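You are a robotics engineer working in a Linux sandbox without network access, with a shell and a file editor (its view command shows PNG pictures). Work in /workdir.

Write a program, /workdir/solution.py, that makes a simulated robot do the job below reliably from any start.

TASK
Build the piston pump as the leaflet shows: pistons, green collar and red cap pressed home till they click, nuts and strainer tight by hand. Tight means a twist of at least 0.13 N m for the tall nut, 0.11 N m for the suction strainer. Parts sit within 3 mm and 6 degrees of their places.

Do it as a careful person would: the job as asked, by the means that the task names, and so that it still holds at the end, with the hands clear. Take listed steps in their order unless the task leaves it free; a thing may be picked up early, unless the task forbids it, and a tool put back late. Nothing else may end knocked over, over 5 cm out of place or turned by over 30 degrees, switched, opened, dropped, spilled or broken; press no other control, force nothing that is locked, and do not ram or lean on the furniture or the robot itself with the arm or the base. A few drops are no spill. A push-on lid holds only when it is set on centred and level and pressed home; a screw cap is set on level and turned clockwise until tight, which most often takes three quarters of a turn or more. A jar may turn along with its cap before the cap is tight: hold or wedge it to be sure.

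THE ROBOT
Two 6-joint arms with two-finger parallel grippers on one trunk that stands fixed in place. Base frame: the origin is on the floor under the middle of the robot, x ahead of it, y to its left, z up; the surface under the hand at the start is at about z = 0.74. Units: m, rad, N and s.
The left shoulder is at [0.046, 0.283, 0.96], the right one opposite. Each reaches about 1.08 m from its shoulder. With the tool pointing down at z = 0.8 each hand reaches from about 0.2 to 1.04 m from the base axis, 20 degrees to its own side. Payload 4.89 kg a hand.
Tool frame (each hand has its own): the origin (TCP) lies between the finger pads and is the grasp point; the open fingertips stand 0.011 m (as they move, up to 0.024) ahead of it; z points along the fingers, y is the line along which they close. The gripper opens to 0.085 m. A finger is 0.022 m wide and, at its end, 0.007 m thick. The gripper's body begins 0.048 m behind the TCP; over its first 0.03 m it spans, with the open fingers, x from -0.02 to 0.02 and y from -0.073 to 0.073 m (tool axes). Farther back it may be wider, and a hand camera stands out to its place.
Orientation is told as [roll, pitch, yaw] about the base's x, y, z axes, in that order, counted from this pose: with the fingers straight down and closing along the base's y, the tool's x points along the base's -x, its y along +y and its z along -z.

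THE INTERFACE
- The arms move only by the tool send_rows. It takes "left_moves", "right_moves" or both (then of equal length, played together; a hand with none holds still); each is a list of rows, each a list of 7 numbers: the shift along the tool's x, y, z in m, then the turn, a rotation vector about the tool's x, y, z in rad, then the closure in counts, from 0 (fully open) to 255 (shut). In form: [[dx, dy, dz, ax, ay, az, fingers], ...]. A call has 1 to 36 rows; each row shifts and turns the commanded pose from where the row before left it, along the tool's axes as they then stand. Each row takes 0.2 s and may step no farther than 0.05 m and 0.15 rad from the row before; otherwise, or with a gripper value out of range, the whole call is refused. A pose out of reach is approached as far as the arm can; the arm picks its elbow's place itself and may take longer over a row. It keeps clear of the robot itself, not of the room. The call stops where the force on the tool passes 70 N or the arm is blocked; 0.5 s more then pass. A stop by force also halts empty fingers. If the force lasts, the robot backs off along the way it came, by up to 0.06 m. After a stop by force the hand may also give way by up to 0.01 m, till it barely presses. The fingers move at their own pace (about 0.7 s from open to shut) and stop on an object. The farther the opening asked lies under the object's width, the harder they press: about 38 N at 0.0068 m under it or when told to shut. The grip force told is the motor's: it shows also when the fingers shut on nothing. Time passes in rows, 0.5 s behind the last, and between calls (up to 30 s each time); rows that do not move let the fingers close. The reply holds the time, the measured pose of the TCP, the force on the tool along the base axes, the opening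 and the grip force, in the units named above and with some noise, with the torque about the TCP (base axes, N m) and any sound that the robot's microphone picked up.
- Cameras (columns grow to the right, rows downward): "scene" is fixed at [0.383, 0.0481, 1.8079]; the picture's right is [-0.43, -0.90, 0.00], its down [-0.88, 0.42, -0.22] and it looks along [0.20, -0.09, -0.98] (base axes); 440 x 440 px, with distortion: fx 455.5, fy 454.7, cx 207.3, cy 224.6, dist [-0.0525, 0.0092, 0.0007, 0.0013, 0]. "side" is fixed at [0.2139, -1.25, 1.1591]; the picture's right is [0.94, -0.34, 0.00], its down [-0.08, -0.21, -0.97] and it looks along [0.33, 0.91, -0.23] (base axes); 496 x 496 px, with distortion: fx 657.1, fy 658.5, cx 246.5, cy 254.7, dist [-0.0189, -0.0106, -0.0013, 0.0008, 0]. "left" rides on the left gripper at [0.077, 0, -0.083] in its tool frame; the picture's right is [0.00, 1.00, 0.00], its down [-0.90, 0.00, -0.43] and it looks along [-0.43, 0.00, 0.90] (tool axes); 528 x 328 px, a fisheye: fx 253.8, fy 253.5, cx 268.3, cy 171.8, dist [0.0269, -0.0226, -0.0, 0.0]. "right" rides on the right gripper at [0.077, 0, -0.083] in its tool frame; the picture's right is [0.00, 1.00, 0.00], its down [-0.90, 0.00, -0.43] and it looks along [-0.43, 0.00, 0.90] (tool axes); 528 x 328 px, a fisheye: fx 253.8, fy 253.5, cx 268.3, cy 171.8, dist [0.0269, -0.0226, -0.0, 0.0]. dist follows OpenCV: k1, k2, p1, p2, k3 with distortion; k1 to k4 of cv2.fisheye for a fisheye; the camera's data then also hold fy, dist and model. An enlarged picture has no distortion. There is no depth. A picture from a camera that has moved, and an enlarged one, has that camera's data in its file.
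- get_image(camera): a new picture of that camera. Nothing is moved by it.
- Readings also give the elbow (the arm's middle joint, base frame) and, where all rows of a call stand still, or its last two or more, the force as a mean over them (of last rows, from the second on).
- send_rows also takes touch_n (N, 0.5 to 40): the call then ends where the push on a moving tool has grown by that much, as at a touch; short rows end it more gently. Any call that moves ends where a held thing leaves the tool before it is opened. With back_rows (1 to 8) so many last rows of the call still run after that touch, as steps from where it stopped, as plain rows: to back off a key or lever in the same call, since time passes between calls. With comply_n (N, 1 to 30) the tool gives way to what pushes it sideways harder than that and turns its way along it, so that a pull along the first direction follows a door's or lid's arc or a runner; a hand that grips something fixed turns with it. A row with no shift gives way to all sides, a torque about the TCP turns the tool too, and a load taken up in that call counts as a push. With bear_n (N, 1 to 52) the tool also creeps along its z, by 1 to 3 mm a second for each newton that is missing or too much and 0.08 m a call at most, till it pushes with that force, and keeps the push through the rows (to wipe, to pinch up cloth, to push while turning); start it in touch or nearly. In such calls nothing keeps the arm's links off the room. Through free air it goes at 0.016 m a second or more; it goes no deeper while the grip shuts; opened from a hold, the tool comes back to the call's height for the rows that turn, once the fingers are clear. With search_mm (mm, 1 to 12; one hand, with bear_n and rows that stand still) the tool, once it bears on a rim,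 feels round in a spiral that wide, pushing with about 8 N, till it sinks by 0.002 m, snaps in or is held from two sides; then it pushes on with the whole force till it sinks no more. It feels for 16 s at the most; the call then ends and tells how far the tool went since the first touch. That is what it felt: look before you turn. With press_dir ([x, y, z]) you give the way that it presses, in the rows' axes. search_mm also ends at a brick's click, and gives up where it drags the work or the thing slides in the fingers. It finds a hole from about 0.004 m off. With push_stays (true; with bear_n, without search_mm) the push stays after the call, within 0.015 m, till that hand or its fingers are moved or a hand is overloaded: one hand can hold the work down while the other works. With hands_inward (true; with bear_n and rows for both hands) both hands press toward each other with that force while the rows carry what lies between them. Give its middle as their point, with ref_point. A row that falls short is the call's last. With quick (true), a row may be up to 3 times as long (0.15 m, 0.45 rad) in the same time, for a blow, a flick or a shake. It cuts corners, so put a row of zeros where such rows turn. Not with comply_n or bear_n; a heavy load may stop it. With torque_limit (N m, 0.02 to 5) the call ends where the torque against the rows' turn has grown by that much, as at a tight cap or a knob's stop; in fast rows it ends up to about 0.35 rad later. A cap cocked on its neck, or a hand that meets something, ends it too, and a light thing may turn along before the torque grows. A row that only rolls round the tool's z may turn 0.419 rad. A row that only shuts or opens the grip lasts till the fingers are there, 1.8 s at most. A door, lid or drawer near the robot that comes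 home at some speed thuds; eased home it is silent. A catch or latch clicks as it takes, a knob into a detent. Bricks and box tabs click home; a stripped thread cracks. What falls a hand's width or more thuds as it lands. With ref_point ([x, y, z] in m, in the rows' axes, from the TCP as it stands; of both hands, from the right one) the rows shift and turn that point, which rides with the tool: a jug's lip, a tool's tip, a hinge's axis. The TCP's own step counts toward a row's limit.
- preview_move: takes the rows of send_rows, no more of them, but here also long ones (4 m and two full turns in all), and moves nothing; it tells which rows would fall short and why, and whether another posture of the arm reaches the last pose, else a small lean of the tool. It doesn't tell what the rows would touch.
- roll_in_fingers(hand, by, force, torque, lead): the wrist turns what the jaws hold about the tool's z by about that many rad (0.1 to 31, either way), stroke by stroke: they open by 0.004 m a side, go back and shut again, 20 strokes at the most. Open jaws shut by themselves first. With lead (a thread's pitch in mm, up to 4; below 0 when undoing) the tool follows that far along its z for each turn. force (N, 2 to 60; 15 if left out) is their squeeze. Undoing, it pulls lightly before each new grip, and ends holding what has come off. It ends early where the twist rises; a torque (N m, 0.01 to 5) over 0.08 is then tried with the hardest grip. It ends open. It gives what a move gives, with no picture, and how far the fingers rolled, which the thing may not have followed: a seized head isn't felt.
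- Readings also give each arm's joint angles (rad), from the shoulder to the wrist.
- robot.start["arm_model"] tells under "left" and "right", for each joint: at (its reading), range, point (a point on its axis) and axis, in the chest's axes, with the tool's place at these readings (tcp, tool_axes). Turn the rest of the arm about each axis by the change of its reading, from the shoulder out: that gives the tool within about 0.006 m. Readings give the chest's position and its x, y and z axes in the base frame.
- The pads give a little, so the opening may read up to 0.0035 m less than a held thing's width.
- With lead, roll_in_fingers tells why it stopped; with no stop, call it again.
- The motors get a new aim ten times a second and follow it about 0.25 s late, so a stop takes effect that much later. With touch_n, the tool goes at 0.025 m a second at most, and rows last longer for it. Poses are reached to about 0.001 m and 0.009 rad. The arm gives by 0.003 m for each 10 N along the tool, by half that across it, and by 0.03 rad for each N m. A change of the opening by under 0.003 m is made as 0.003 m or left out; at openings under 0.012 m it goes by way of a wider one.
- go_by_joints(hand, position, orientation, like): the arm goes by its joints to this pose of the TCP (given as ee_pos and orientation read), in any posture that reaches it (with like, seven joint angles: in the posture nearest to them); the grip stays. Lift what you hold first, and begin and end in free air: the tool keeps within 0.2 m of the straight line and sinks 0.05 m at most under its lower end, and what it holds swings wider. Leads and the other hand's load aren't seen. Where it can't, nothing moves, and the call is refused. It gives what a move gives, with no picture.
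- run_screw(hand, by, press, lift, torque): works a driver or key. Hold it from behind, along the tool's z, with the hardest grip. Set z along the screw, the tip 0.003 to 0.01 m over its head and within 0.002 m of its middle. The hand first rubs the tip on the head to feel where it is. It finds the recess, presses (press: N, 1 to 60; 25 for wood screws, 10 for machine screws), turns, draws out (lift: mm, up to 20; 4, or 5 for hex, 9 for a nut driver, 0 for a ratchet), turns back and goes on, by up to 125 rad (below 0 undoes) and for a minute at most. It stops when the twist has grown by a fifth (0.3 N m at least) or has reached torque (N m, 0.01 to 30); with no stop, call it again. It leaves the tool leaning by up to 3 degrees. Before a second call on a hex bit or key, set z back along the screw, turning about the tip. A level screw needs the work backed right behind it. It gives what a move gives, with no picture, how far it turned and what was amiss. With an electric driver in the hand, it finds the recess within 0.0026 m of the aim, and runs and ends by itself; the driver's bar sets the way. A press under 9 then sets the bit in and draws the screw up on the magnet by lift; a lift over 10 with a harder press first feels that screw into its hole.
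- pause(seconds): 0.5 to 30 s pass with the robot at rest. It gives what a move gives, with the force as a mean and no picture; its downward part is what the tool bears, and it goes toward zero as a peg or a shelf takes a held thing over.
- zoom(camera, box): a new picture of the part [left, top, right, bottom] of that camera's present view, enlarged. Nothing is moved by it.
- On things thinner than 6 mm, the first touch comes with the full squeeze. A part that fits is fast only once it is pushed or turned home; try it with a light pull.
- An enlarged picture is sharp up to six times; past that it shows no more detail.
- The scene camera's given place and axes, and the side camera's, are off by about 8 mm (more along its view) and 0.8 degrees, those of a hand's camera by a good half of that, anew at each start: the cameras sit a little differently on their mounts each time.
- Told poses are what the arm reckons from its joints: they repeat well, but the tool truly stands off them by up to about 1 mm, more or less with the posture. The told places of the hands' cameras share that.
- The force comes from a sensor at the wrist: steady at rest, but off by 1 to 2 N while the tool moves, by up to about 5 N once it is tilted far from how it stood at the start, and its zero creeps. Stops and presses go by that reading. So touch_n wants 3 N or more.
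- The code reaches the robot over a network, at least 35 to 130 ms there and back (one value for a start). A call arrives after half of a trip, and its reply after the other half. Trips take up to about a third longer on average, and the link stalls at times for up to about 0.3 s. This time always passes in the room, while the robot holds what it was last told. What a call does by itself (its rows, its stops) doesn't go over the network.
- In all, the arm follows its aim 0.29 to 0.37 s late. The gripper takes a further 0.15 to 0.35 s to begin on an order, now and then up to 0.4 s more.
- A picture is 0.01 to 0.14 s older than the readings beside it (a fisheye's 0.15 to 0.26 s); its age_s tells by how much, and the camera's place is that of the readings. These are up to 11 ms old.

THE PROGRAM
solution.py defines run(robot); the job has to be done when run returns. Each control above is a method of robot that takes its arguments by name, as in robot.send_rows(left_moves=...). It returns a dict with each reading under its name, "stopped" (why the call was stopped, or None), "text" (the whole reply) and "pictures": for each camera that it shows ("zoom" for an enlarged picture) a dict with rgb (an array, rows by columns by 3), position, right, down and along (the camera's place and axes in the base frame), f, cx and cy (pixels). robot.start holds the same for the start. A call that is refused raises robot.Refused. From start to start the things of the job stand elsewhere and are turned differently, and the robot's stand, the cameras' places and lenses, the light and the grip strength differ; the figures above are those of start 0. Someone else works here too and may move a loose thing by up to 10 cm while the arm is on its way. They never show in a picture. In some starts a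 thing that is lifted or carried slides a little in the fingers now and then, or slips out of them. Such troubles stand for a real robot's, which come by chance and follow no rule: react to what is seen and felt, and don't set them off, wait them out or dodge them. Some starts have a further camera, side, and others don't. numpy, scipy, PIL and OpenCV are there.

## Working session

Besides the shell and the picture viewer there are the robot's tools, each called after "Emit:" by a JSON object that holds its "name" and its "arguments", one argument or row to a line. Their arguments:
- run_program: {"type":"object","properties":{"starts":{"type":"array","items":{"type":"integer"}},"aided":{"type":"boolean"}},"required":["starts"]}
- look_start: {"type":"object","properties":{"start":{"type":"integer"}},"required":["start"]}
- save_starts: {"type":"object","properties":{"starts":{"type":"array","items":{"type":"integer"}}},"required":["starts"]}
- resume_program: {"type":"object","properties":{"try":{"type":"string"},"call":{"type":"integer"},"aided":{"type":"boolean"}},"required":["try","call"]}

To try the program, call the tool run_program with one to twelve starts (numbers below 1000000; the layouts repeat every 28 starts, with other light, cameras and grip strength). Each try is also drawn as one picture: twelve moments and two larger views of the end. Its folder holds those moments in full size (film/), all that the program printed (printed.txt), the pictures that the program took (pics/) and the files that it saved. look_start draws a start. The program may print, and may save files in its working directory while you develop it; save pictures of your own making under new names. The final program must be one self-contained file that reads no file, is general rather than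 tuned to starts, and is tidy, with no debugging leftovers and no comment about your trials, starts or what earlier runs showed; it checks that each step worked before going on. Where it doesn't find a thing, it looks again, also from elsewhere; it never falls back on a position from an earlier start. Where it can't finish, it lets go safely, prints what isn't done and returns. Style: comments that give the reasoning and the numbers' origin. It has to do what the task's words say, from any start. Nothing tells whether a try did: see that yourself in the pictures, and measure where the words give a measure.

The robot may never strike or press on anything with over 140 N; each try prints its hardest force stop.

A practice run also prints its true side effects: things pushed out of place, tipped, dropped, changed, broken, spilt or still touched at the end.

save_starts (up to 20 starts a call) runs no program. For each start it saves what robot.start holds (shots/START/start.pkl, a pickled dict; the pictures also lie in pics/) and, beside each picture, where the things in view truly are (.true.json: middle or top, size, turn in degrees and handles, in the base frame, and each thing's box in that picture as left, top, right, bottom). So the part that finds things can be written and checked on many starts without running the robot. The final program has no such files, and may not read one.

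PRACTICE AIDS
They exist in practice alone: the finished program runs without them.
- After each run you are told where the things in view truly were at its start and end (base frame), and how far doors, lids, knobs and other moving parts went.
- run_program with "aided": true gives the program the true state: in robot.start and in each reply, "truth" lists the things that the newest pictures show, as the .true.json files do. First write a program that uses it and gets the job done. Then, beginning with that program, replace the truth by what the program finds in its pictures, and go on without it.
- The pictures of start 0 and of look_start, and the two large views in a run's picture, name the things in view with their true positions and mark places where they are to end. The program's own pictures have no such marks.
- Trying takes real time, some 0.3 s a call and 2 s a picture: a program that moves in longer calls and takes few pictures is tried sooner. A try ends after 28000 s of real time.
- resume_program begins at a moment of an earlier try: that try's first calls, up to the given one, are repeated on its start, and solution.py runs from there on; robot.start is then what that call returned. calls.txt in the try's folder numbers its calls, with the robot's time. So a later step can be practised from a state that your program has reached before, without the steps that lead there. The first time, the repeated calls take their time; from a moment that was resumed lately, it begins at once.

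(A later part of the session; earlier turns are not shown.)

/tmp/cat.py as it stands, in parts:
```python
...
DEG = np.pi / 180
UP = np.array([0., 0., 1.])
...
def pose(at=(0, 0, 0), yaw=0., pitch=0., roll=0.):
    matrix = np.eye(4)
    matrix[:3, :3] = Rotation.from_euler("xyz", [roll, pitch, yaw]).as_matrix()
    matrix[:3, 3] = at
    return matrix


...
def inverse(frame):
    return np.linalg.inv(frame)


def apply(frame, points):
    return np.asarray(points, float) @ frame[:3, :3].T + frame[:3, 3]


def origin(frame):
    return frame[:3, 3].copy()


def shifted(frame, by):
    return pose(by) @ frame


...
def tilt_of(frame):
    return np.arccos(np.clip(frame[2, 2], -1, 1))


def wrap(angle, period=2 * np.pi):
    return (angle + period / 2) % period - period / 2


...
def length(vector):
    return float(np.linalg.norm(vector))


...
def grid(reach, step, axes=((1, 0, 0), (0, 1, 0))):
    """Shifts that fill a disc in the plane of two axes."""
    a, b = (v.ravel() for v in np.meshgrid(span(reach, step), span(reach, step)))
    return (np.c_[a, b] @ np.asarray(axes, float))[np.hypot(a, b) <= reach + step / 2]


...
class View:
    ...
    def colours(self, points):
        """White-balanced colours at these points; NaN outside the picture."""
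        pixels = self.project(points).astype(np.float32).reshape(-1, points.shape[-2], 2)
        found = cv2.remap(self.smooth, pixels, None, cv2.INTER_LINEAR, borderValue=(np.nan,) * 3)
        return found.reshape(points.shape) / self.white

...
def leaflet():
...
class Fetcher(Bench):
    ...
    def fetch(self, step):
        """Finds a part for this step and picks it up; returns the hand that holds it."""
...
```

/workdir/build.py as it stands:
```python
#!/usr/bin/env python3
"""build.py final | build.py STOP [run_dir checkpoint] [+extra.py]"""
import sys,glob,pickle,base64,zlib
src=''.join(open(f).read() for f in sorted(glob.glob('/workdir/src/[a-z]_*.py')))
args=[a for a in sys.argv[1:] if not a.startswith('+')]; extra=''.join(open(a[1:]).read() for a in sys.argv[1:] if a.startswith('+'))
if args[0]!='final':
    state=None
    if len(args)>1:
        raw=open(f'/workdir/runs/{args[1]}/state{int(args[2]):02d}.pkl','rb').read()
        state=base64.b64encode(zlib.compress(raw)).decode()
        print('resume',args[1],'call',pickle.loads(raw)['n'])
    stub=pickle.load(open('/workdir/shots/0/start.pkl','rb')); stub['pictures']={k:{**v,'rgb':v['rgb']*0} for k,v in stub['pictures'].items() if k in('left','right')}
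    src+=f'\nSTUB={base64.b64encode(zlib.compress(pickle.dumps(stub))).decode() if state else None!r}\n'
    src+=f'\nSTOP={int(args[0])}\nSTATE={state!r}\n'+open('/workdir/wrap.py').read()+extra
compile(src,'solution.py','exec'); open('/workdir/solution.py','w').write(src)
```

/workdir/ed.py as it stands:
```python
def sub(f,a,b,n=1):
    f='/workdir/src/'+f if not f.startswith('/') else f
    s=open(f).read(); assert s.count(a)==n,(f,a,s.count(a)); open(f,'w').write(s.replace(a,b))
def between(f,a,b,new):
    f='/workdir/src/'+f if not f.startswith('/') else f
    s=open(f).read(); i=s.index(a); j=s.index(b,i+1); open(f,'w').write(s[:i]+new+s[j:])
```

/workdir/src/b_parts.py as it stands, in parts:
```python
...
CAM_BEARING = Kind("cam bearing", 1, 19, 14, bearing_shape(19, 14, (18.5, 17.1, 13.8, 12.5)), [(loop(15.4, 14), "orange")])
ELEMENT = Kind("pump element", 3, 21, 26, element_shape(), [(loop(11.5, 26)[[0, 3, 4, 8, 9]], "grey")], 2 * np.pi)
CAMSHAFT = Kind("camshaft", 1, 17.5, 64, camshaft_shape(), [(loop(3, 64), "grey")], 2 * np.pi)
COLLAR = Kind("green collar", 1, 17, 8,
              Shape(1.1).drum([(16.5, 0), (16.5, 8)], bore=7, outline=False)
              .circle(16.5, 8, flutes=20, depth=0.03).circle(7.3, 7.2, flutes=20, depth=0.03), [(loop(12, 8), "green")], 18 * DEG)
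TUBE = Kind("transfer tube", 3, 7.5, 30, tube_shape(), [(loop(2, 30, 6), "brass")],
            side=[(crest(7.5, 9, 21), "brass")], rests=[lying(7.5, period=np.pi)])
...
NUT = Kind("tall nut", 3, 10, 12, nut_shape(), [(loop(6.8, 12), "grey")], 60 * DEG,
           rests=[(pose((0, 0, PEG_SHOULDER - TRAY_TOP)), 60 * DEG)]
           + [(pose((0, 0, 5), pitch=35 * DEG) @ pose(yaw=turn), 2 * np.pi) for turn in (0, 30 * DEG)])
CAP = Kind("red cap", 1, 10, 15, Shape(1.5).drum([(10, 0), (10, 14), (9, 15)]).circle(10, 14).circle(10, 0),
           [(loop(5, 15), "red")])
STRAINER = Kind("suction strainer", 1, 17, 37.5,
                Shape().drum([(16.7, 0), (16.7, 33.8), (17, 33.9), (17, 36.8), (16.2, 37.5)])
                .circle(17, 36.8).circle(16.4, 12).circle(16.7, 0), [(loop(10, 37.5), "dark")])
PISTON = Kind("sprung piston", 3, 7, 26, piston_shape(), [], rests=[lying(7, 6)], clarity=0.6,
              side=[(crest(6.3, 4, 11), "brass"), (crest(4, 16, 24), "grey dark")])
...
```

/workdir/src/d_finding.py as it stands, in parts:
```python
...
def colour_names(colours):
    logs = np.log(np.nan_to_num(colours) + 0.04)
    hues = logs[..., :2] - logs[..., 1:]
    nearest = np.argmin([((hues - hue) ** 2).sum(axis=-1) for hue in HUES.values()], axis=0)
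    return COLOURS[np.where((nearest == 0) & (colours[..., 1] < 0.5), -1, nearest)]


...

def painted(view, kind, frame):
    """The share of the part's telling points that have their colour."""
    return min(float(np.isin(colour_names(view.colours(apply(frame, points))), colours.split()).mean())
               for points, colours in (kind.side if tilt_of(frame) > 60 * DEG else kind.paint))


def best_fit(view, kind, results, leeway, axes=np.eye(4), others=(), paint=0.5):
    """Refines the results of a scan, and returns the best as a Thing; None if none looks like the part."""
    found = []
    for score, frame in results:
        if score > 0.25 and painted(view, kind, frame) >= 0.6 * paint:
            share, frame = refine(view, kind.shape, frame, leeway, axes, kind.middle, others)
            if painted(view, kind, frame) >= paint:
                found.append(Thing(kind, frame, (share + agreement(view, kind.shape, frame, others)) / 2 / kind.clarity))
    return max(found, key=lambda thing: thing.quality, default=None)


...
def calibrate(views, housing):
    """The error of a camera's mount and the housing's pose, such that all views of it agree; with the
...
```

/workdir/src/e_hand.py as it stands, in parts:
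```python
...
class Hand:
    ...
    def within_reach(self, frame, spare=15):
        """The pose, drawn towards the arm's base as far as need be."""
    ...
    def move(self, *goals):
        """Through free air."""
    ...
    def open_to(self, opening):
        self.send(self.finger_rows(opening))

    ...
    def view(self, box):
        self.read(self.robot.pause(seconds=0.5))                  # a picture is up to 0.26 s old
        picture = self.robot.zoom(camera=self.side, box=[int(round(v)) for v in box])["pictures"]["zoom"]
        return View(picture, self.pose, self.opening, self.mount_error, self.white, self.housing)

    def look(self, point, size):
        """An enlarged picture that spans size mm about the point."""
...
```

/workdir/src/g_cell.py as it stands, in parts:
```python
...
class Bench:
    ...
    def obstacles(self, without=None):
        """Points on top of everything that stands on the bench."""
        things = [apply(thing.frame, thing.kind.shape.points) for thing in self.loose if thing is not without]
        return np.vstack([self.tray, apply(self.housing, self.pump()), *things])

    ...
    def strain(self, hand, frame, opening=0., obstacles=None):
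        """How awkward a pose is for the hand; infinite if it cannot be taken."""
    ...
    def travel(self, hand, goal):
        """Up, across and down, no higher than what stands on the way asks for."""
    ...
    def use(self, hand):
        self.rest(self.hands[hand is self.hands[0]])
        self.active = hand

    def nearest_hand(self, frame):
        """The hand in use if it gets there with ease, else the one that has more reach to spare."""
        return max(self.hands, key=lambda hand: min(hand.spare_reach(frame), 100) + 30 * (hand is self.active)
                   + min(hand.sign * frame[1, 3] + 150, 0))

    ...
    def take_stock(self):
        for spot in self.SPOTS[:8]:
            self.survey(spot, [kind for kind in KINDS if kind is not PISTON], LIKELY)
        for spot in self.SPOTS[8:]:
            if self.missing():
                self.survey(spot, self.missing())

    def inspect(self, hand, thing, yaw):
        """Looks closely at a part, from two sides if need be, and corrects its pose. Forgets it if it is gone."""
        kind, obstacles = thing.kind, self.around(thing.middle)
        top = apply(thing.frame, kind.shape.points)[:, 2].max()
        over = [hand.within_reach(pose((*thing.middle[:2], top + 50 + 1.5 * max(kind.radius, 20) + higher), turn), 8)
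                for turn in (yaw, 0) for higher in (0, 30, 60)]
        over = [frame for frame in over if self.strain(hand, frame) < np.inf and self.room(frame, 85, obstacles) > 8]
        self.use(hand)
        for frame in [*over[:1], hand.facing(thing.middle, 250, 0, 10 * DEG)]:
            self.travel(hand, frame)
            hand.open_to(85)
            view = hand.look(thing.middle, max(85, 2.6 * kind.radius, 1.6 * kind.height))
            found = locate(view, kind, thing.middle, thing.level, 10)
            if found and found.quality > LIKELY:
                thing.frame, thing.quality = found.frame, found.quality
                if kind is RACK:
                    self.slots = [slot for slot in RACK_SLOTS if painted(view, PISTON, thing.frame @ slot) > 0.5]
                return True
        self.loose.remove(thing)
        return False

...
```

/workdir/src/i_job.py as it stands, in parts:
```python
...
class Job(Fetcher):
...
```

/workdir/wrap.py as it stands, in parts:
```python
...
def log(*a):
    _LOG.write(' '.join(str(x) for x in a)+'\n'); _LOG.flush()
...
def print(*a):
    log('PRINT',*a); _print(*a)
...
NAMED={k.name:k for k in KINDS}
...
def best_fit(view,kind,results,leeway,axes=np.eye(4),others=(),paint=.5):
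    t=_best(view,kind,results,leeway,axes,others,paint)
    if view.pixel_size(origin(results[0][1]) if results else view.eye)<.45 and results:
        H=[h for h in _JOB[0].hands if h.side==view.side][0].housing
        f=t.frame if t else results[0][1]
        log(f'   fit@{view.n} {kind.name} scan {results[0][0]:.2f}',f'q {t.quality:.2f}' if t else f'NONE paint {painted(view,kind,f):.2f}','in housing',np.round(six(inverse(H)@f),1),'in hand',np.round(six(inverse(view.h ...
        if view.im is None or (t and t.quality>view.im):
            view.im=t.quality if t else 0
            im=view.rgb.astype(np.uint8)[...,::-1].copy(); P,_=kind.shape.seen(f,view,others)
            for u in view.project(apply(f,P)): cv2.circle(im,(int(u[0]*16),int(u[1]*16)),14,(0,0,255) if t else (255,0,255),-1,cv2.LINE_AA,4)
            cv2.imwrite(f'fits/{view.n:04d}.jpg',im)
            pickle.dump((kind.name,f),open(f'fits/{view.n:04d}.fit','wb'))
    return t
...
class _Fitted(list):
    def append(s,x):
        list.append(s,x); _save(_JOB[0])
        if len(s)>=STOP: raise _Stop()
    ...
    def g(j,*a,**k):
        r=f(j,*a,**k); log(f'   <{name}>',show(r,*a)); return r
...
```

```bash
cd /workdir && python - <<'E'
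from ed import *
between('d_finding.py','def painted','def best_fit','''def patches_of(kind, frame):
    return kind.side if tilt_of(frame) > 60 * DEG else kind.paint


def painted(view, frame, patches):
    """The share of a part's telling points that have their colour."""
    return min(float(np.isin(colour_names(view.colours(apply(frame, points))), colours.split()).mean()) for points, colours in patches)


''')
sub('d_finding.py','painted(view, kind, frame)','painted(view, frame, patches_of(kind, frame))',2)
sub('g_cell.py','painted(view, PISTON, thing.frame @ slot)','painted(view, thing.frame @ slot, PISTON.side[:1])')
sub('/workdir/wrap.py','painted(view,kind,f)','painted(view,f,patches_of(kind,f))')
E
cat > x_topple.py <<'E'

_TR={}
def _truth(j,hand):
    r=hand.robot.get_image(camera='scene'); return r.get('truth')
def _build(j):
    j.calibrate(); j.take_stock(); st={}
    for s in leaflet(): st.setdefault(s.kind,s)
    drops=[]
    for kind,lean,high in ((CAMSHAFT,40,12),(STRAINER,55,22),(CAP,60,25),(NUT,60,30),(ELEMENT,60,25),(ELEMENT,20,90),(TUBE,30,40),(COLLAR,50,60),(PISTON,0,80),(PISTON,-10,110),(TUBE,0,100),(NUT,0,100),(CAM_BEARING,30,80)):
        try:
            hand=j.fetch(st[kind]); g=hand.load
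            room=cKDTree(j.obstacles()[:,:2]).query(j.bare[:,:2])[0]
            rel=j.bare[:,:2]-origin(j.housing)[:2]
            ok=[(min(r,110),p) for r,p,q in zip(room,j.bare,rel) if -150<q[0]<40 and abs(q[1])<520 and j.strain(hand,pose((*p[:2],800),0,lean*DEG))<np.inf and p[1]*hand.sign>-150]
            p=max(ok,key=lambda a:a[0])[1]
            goal=pose((*p[:2],0),0,lean*DEG); low=apply(goal@inverse(g.frame),kind.shape.points)[:,2].min()
            goal=shifted(goal,UP*(hand.housing[2,3]+high-low))
            j.travel(hand,goal); hand.load=None; hand.open_to(85); hand.robot.pause(seconds=1.5); hand.move(shifted(goal,UP*60))
            j.tray=np.vstack([j.tray,grid(25,5)+(*p[:2],770)]); drops.append((kind.name,p)); log('DROP',kind.name,p)
        except Trouble as t: print(kind.name,t)
    T={}
    def grab(hand,v):
        r=hand.robot.get_image(camera=hand.side); T[v.n]=r['truth']; return r['truth']
    alltr={}
    for spot in j.SPOTS[:11]:
        point=origin(j.housing)+(*spot,0); frame=pose(point+(min(-8,60-spot[0]),0,320)); hand=j.nearest_hand(frame); j.use(hand); j.travel(hand,hand.within_reach(frame)); hand.open_to(85)
        for t in grab(hand,hand.look(point,360)): alltr[(t['name'],tuple(np.round(t['centre'],2)))]=t
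    log('TRUTH',list(alltr.values()))
    for t in alltr.values():
        c=np.array(t['centre'])*1e3
        if t['name'] in NAMED and any(n==t['name'] and length((c-p)[:2])<150 for n,p in drops):
            k=NAMED[t['name']]; hand=j.nearest_hand(pose(c)); j.use(hand)
            for yaw in (0,60*DEG):
                j.travel(hand,hand.within_reach(pose(c+UP*(70+1.5*max(k.radius,20)),yaw))); hand.open_to(85)
                v=hand.look(c,max(85,2.6*k.radius,1.6*k.height)); T[v.n]=[t]
    pickle.dump(T,open('truth.pkl','wb'))
Job.build=_build
E
./build.py 20 +x_topple.py
```

```text
(no output)
```

Emit:
{"name": "run_program", "arguments": {
  "starts": [29,33],
  "aided": true
}}

```text
start 29: the program ran to its end; ended at 333 s after 175 calls; force stops 0; side effects: none; picture: runs/023_start29/film.png
truly, at the start (base frame, m): main bearing middle [0.695, 0.162, 0.746], turned 71.0 degrees; camshaft middle [0.805, -0.311, 0.772], turned 68.0 degrees; cam bearing middle [0.502, -0.212, 0.747], turned -150.0 degrees; pump element middle [0.475, -0.111, 0.753], turned 168.0 degrees; transfer tube middle [0.422, -0.323, 0.755], turned -142.0 degrees; pump element middle [0.625, 0.026, 0.753], turned 175.0 degrees; transfer tube middle [0.533, -0.484, 0.755], turned 64.0 degrees; pump element middle [0.65, -0.041, 0.753], turned -159.0 degrees; transfer tube middle [0.748, -0.417, 0.755], turned -136.0 degrees; collector ring middle [0.561, -0.648, 0.755], turned 115.0 degrees; sprung piston middle [0.735, 0.066, 0.758], turned -90.0 degrees; tall nut middle [0.673, -0.411, 0.762], turned -107.0 degrees; sprung piston middle [0.735, 0.02, 0.758], turned -90.0 degrees; tall nut middle [0.629, -0.425, 0.762], turned -119.0 degrees; sprung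 piston middle [0.735, -0.026, 0.758], turned -90.0 degrees; tall nut middle [0.685, -0.469, 0.762], turned -94.0 degrees
truly, at the end (base frame, m): main bearing middle [0.695, 0.162, 0.746], turned 71.0 degrees; camshaft middle [0.586, 0.081, 0.753], turned -51.0 degrees; cam bearing middle [0.502, -0.212, 0.747], turned -150.0 degrees; pump element middle [0.475, -0.111, 0.753], turned 168.0 degrees; transfer tube middle [0.422, -0.323, 0.755], turned -142.0 degrees; pump element middle [0.624, 0.079, 0.753], turned 142.0 degrees; transfer tube middle [0.533, -0.484, 0.755], turned 64.0 degrees; pump element middle [0.626, -0.059, 0.756], turned 0.0 degrees; transfer tube middle [0.748, -0.417, 0.755], turned -136.0 degrees; collector ring middle [0.561, -0.648, 0.755], turned 115.0 degrees; sprung piston middle [0.735, 0.066, 0.758], turned -90.0 degrees; tall nut middle [0.673, -0.411, 0.762], turned -107.0 degrees; sprung piston middle [0.735, 0.02, 0.758], turned -90.0 degrees; tall nut middle [0.646, -0.577, 0.748], turned -77.0 degrees; sprung piston middle [0.735, -0.026, 0.758], turned -90.0 degrees; tall nut middle [0.685, -0.469, 0.762], turned -94.0 degrees
pump element the pump element is not in the fingers as it should be
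transfer tube the pump element is not in the fingers as it should be
green collar the pump element is not in the fingers as it should be
sprung piston the pump element is not in the fingers as it should be
sprung piston the pump element is not in the fingers as it should be
transfer tube the pump element is not in the fingers as it should be
tall nut the pump element is not in the fingers as it should be
cam bearing the pump element is not in the fingers as it should be
Given up: the pump element is not in the fingers as it should be.
Not done: main bearing, pump element, pump element, pump element, sprung piston, sprung piston, sprung piston, camshaft, cam bearing, green collar, transfer tube, transfer tube, transfer tube, collector ring, tall nut, tall nut, tall nut, red cap, suction strainer.
fitted 0 calls 175 real 296

start 33: the program ran to its end; ended at 567 s after 342 calls; force stops 0; side effects: none; picture: runs/023_start33/film.png
truly, at the start (base frame, m): main bearing middle [0.598, 0.002, 0.746], turned -119.0 degrees; camshaft middle [0.4, -0.269, 0.772], turned 53.0 degrees; cam bearing middle [0.416, 0.097, 0.747], turned -85.0 degrees; pump element middle [0.477, 0.032, 0.753], turned -160.0 degrees; transfer tube middle [0.774, -0.053, 0.755], turned 50.0 degrees; pump element middle [0.563, 0.102, 0.753], turned -179.0 degrees; transfer tube middle [0.752, -0.362, 0.755], turned -108.0 degrees; pump element middle [0.544, 0.226, 0.753], turned -139.0 degrees; transfer tube middle [0.463, -0.321, 0.755], turned 173.0 degrees; collector ring middle [0.527, -0.592, 0.755], turned 35.0 degrees; sprung piston middle [0.685, 0.166, 0.758], turned -90.0 degrees; tall nut middle [0.569, -0.292, 0.762], turned -86.0 degrees; sprung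 piston middle [0.685, 0.12, 0.758], turned -90.0 degrees; tall nut middle [0.605, -0.329, 0.762], turned -101.0 degrees; sprung piston middle [0.685, 0.074, 0.758], turned -90.0 degrees; tall nut middle [0.596, -0.371, 0.762], turned -81.0 degrees
truly, at the end (base frame, m): main bearing middle [0.598, 0.002, 0.746], turned -119.0 degrees; camshaft middle [0.448, -0.448, 0.753], turned 141.0 degrees; cam bearing middle [0.398, -0.509, 0.747], turned -128.0 degrees; pump element middle [0.44, 0.03, 0.756], turned 0.0 degrees; transfer tube middle [0.774, -0.053, 0.755], turned 50.0 degrees; pump element middle [0.563, 0.102, 0.753], turned -179.0 degrees; transfer tube middle [0.509, -0.51, 0.748], turned -179.0 degrees; pump element middle [0.368, -0.044, 0.753], turned -14.0 degrees; transfer tube middle [0.461, -0.359, 0.748], turned 90.0 degrees; collector ring middle [0.527, -0.592, 0.755], turned 35.0 degrees; sprung piston middle [0.685, 0.166, 0.758], turned -90.0 degrees; tall nut middle [0.569, -0.292, 0.762], turned -86.0 degrees; sprung piston middle [0.378, -0.319, 0.747], turned -81.0 degrees; tall nut middle [0.595, 0.055, 0.746], turned -93.0 degrees; sprung piston middle [0.548, 0.011, 0.747], turned -98.0 degrees; tall nut middle [0.463, 0.126, 0.748], turned -80.0 degrees
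green collar the green collar is no longer where it was
Not done: main bearing, pump element, pump element, pump element, sprung piston, sprung piston, sprung piston, camshaft, cam bearing, green collar, transfer tube, transfer tube, transfer tube, collector ring, tall nut, tall nut, tall nut, red cap, suction strainer.
fitted 0 calls 342 real 475
```

```bash
cd /workdir && ls && wc -l src/*.py && cat build.py && cat wrap.py
```

```text
bak
build.py
d1.py
d2.py
d3.py
d4.py
dev.py
ed.py
explib.py
fitdim.py
g1.pkl
g1.py
g2.py
g3.py
g4.py
g5.py
held.py
lg.sh
main.py
mont.py
pg.py
pics
runs
shots
solution.py
src
start0
t1.py
t10.py
t11.py
t12.py
t13.py
t14.py
t15.py
t16.py
t17.py
t2.py
t3.py
t4.py
t5.py
t6.py
t7.py
t8.py
t9.py
tr.py
v
wrap.py
x_arr.py
x_nut.py
x_topple.py
  197 src/a_geometry.py
  154 src/b_parts.py
  163 src/c_vision.py
  170 src/d_finding.py
  188 src/e_hand.py
   95 src/f_plan.py
  202 src/g_cell.py
  115 src/h_fetch.py
  254 src/i_job.py
 1538 total
#!/usr/bin/env python3
"""build.py final | build.py STOP [run_dir checkpoint] [+extra.py]"""
import sys,glob,pickle,base64,zlib
src=''.join(open(f).read() for f in sorted(glob.glob('/workdir/src/[a-z]_*.py')))
args=[a for a in sys.argv[1:] if not a.startswith('+')]; extra=''.join(open(a[1:]).read() for a in sys.argv[1:] if a.startswith('+'))
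if args[0]!='final':
    state=None
    if len(args)>1:
        raw=open(f'/workdir/runs/{args[1]}/state{int(args[2]):02d}.pkl','rb').read()
        state=base64.b64encode(zlib.compress(raw)).decode()
        print('resume',args[1],'call',pickle.loads(raw)['n'])
    stub=pickle.load(open('/workdir/shots/0/start.pkl','rb')); stub['pictures']={k:{**v,'rgb':v['rgb']*0} for k,v in stub['pictures'].items() if k in('left','right')}
    src+=f'\nSTUB={base64.b64encode(zlib.compress(pickle.dumps(stub))).decode() if state else None!r}\n'
    src+=f'\nSTOP={int(args[0])}\nSTATE={state!r}\n'+open('/workdir/wrap.py').read()+extra
compile(src,'solution.py','exec'); open('/workdir/solution.py','w').write(src)

# ======================================================================= development wrapper
import io,os,pickle,time,traceback,base64,zlib
np.set_printoptions(suppress=True,linewidth=170,precision=2)
_LOG=open('log.txt','w'); _N=[0]; _T0=time.time()
def log(*a):
    _LOG.write(' '.join(str(x) for x in a)+'\n'); _LOG.flush()
_print=print
def print(*a):
    log('PRINT',*a); _print(*a)
def six(f): 
    return np.r_[origin(f),Rotation.from_matrix(f[:3,:3]).as_euler('xyz')[::-1]/DEG]
NAMED={k.name:k for k in KINDS}
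class _Proxy:
    def __init__(s,r): s.r=r; s.start=pickle.loads(zlib.decompress(base64.b64decode(STUB))) if STUB else r.start; s.Refused=r.Refused; s.job=None
    def __getattr__(s,name):
        def call(**k):
            _N[0]+=1
            r=getattr(s.r,name)(**k)
            side=k.get('hand') or ('left' if 'left_moves' in k else 'right' if 'right_moves' in k else None)
            a={q:(len(v) if q.endswith('moves') else np.round(v,2) if q in('press_dir','ref_point') else v) for q,v in k.items()}
            if name=='send_rows': a['c']=k[side+'_moves'][-1][6]
            line=f'{_N[0]} {name.replace("send_rows","")} '+' '.join(f'{q.replace("_moves","")}={v}' for q,v in a.items())
            if side and side+'_ee_pos' in r:
                h=[h for h in s.job.hands if h.side==side][0]; o=r[side+'_orientation']
                p=pose(np.array(r[side+'_ee_pos'])*1e3+h.offset,o[2],o[1],o[0]); H=h.housing if h.housing is not None else np.eye(4)
                line+=f" | t{r['time_s']:.0f} at{np.round(six(inverse(H)@p),1)} err{np.round(origin(p)-origin(h.aim),1)} F{np.round(r[side+'_wrist_force'],1)} Tq{np.round(r[side+'_wrist_torque'],2)} w{r[side+'_grip_width']*1e3:.1f} f{r[side+'_finger_force']}"
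            txt=[l for l in r.get('text','').split('\n') if l.strip() and not l.startswith(('time_s','left_','right_','chest')) and 'joints allow' not in l]
            if name not in('zoom',): line+=' || '+' / '.join(txt)
            extra=[q for q in r if q not in s.start and q!='truth' and 'joints allow' not in q and 'mean force' not in q]
            if extra: line+=f' EXTRA {[(q,r[q]) for q in extra]}'
            log(line); return r
        return call
os.makedirs('fits',exist_ok=True)
_view=Hand.view; _VIEWS=[]
def _v(s,box):
    v=_view(s,box); v.n=_N[0]; v.side=s.side; v.im=None
    pic=dict(rgb=v.rgb.astype(np.uint8),f=v.f,cx=v.centre[0],cy=v.centre[1],position=origin(v.told)/1e3,right=v.told[:3,0],down=v.told[:3,1],along=v.told[:3,2])
    pickle.dump(dict(pic=pic,hand=s.pose,opening=s.opening,mount=s.mount_error,white=s.white,housing=s.housing,side=s.side,fitted=len(_JOB[0].fitted)),open(f'fits/{v.n:04d}.pkl','wb'))
    cv2.imwrite(f'fits/{v.n:04d}.jpg',pic['rgb'][...,::-1])
    return v
Hand.view=_v
_best=best_fit
def best_fit(view,kind,results,leeway,axes=np.eye(4),others=(),paint=.5):
    t=_best(view,kind,results,leeway,axes,others,paint)
    if view.pixel_size(origin(results[0][1]) if results else view.eye)<.45 and results:
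        H=[h for h in _JOB[0].hands if h.side==view.side][0].housing
        f=t.frame if t else results[0][1]
        log(f'   fit@{view.n} {kind.name} scan {results[0][0]:.2f}',f'q {t.quality:.2f}' if t else f'NONE paint {painted(view,f,patches_of(kind,f)):.2f}','in housing',np.round(six(inverse(H)@f),1),'in hand',np.round(six(inverse(view.hand_pose)@f),1))
        if view.im is None or (t and t.quality>view.im):
            view.im=t.quality if t else 0
            im=view.rgb.astype(np.uint8)[...,::-1].copy(); P,_=kind.shape.seen(f,view,others)
            for u in view.project(apply(f,P)): cv2.circle(im,(int(u[0]*16),int(u[1]*16)),14,(0,0,255) if t else (255,0,255),-1,cv2.LINE_AA,4)
            cv2.imwrite(f'fits/{view.n:04d}.jpg',im)
            pickle.dump((kind.name,f),open(f'fits/{view.n:04d}.fit','wb'))
    return t
_STEPS=leaflet(); leaflet=lambda:_STEPS
class _P(pickle.Pickler):
    def persistent_id(s,o):
        if isinstance(o,Kind): return ('kind',o.name)
        if isinstance(o,Step): return ('step',_STEPS.index(o))
        if isinstance(o,Hand): return ('hand',_JOB[0].hands.index(o))
        if isinstance(o,(Thing,Grip,Thread)): return (type(o).__name__,o.__dict__)
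class _U(pickle.Unpickler):
    def persistent_load(s,p):
        if p[0]=='kind': return NAMED[p[1]]
        if p[0]=='step': return _STEPS[p[1]]
        if p[0]=='hand': return _JOB[0].hands[p[1]]
        o=object.__new__(globals()[p[0]]); o.__dict__.update(p[1]); return o
def _save(j):
    st=dict(hands=[{k:v for k,v in h.__dict__.items() if k!='robot'} for h in j.hands],fitted=len(j.fitted),
            rest={k:v for k,v in j.__dict__.items() if k not in('hands','fitted','refused')})
    b=io.BytesIO(); _P(b).dump(st)
    pickle.dump(dict(n=_N[0],blob=b.getvalue()),open(f'state{len(j.fitted):02d}.pkl','wb')); log(f'==== checkpoint {len(j.fitted)} call {_N[0]} real {time.time()-_T0:.0f}s')
class _Stop(BaseException): pass
class _Fitted(list):
    def append(s,x):
        list.append(s,x); _save(_JOB[0])
        if len(s)>=STOP: raise _Stop()
_JOB=[None]; _init=Job.__init__; _cal=Job.calibrate; _stock=Job.take_stock
def _i(j,robot):
    _init(j,robot); robot.job=j; _JOB[0]=j; j.fitted=_Fitted()
    if STATE:
        st=pickle.loads(zlib.decompress(base64.b64decode(STATE))); _N[0]=st["n"]; st=_U(io.BytesIO(st['blob'])).load(); log('==== checkpoint',st['fitted'],'resumed')
        j.fitted=_Fitted(leaflet()[:st['fitted']]); j.__dict__.update(st['rest'])
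        for h,d in zip(j.hands,st["hands"]): h.__dict__.update(d)
def _c(j):
    if not STATE:
        _cal(j)
        for h in j.hands: log('cal',h.side,six(h.mount_error),six(h.housing),h.white)
def _s(j):
    if not STATE:
        _stock(j); log('stock',[(t.kind.name,round(t.quality,2),np.round(t.middle-origin(j.housing)),round(tilt_of(t.frame)/DEG)) for t in j.loose],'leaflet',j.leaflet-j.housing[0,3]); _save(j)
        if STOP==0: raise _Stop()
Job.__init__=_i; Job.calibrate=_c; Job.take_stock=_s
_run=run
def run(robot):
    try: _run(_Proxy(robot))
    except _Stop: pass
    except Exception: log(traceback.format_exc()); _print(traceback.format_exc()[-500:])
    _print('fitted',len(_JOB[0].fitted),'calls',_N[0],'real',round(time.time()-_T0))
_over=Bench.oversee
def _o(j,hand):
    h0=hand.housing; _over(j,hand); log('   housing moved',six(inverse(h0)@hand.housing)[[0,1,3]] if hand.housing is not h0 else 'NOT FOUND')
Bench.oversee=_o

def _trace(cls,name,show=lambda r,*a:r):
    f=getattr(cls,name)
    def g(j,*a,**k):
        r=f(j,*a,**k); log(f'   <{name}>',show(r,*a)); return r
    setattr(cls,name,g)
_trace(Job,'tamp',lambda r,h,s,*a:(s.kind.name,round(r,1),h.sounds)); _trace(Job,'insert',lambda r,h,s:(s.kind.name,round(r,1)))
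_trace(Job,'tighten',lambda r,s:(round(r,2),round(_JOB[0].screwed[s].turned,2))); _trace(Job,'start_thread'); _trace(Job,'on_its_guide')
_trace(Job,'measure',lambda r,h:six(inverse(h.load.frame))); _trace(Job,'grasp',lambda r,h,t,g:(t.kind.name,six(inverse(h.load.frame))))
_trace(Job,'plan',lambda r,t,s:(t.kind.name,r[0] and r[0].side,r[1] and six(t.frame@r[1].frame)[3:],None if r[2] is None else six(inverse(_JOB[0].housing)@r[2])))
_trace(Job,'survey',lambda r,sp,k,*a:(np.round(sp),[(t.kind.name,round(t.quality,2),np.round(t.middle-origin(_JOB[0].housing)),round(tilt_of(t.frame)/DEG)) for t in _JOB[0].loose if t.kind in k] if len(k)<5 else ''))

_slid=slid
def slid(view,kind,held):
    r=_slid(view,kind,held); H=view.hand_pose
    k=scan(view,kind.shape,[H@held],grid(1.2,.6)@H[:3,:3].T,.7)
    log(f'   held@{view.n} {kind.name} kept {k[0][0] if k else -1:.2f}','' if r is None else f'SLID {six(r)} from {six(held)} score {agreement(view,kind.shape,H@r):.2f}')
    im=view.rgb.astype(np.uint8)[...,::-1].copy()
    for f,c in ((H@held,(0,0,255)),)+(((H@r,(0,255,0)),) if r is not None else ()):
        for u in view.project(apply(f,kind.shape.seen(f,view)[0])): cv2.circle(im,(int(u[0]*16),int(u[1]*16)),14,c,-1,cv2.LINE_AA,4)
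    cv2.imwrite(f'fits/{view.n:04d}.jpg',im)
    return r
import warnings; warnings.filterwarnings('ignore',message='Gimbal')
```

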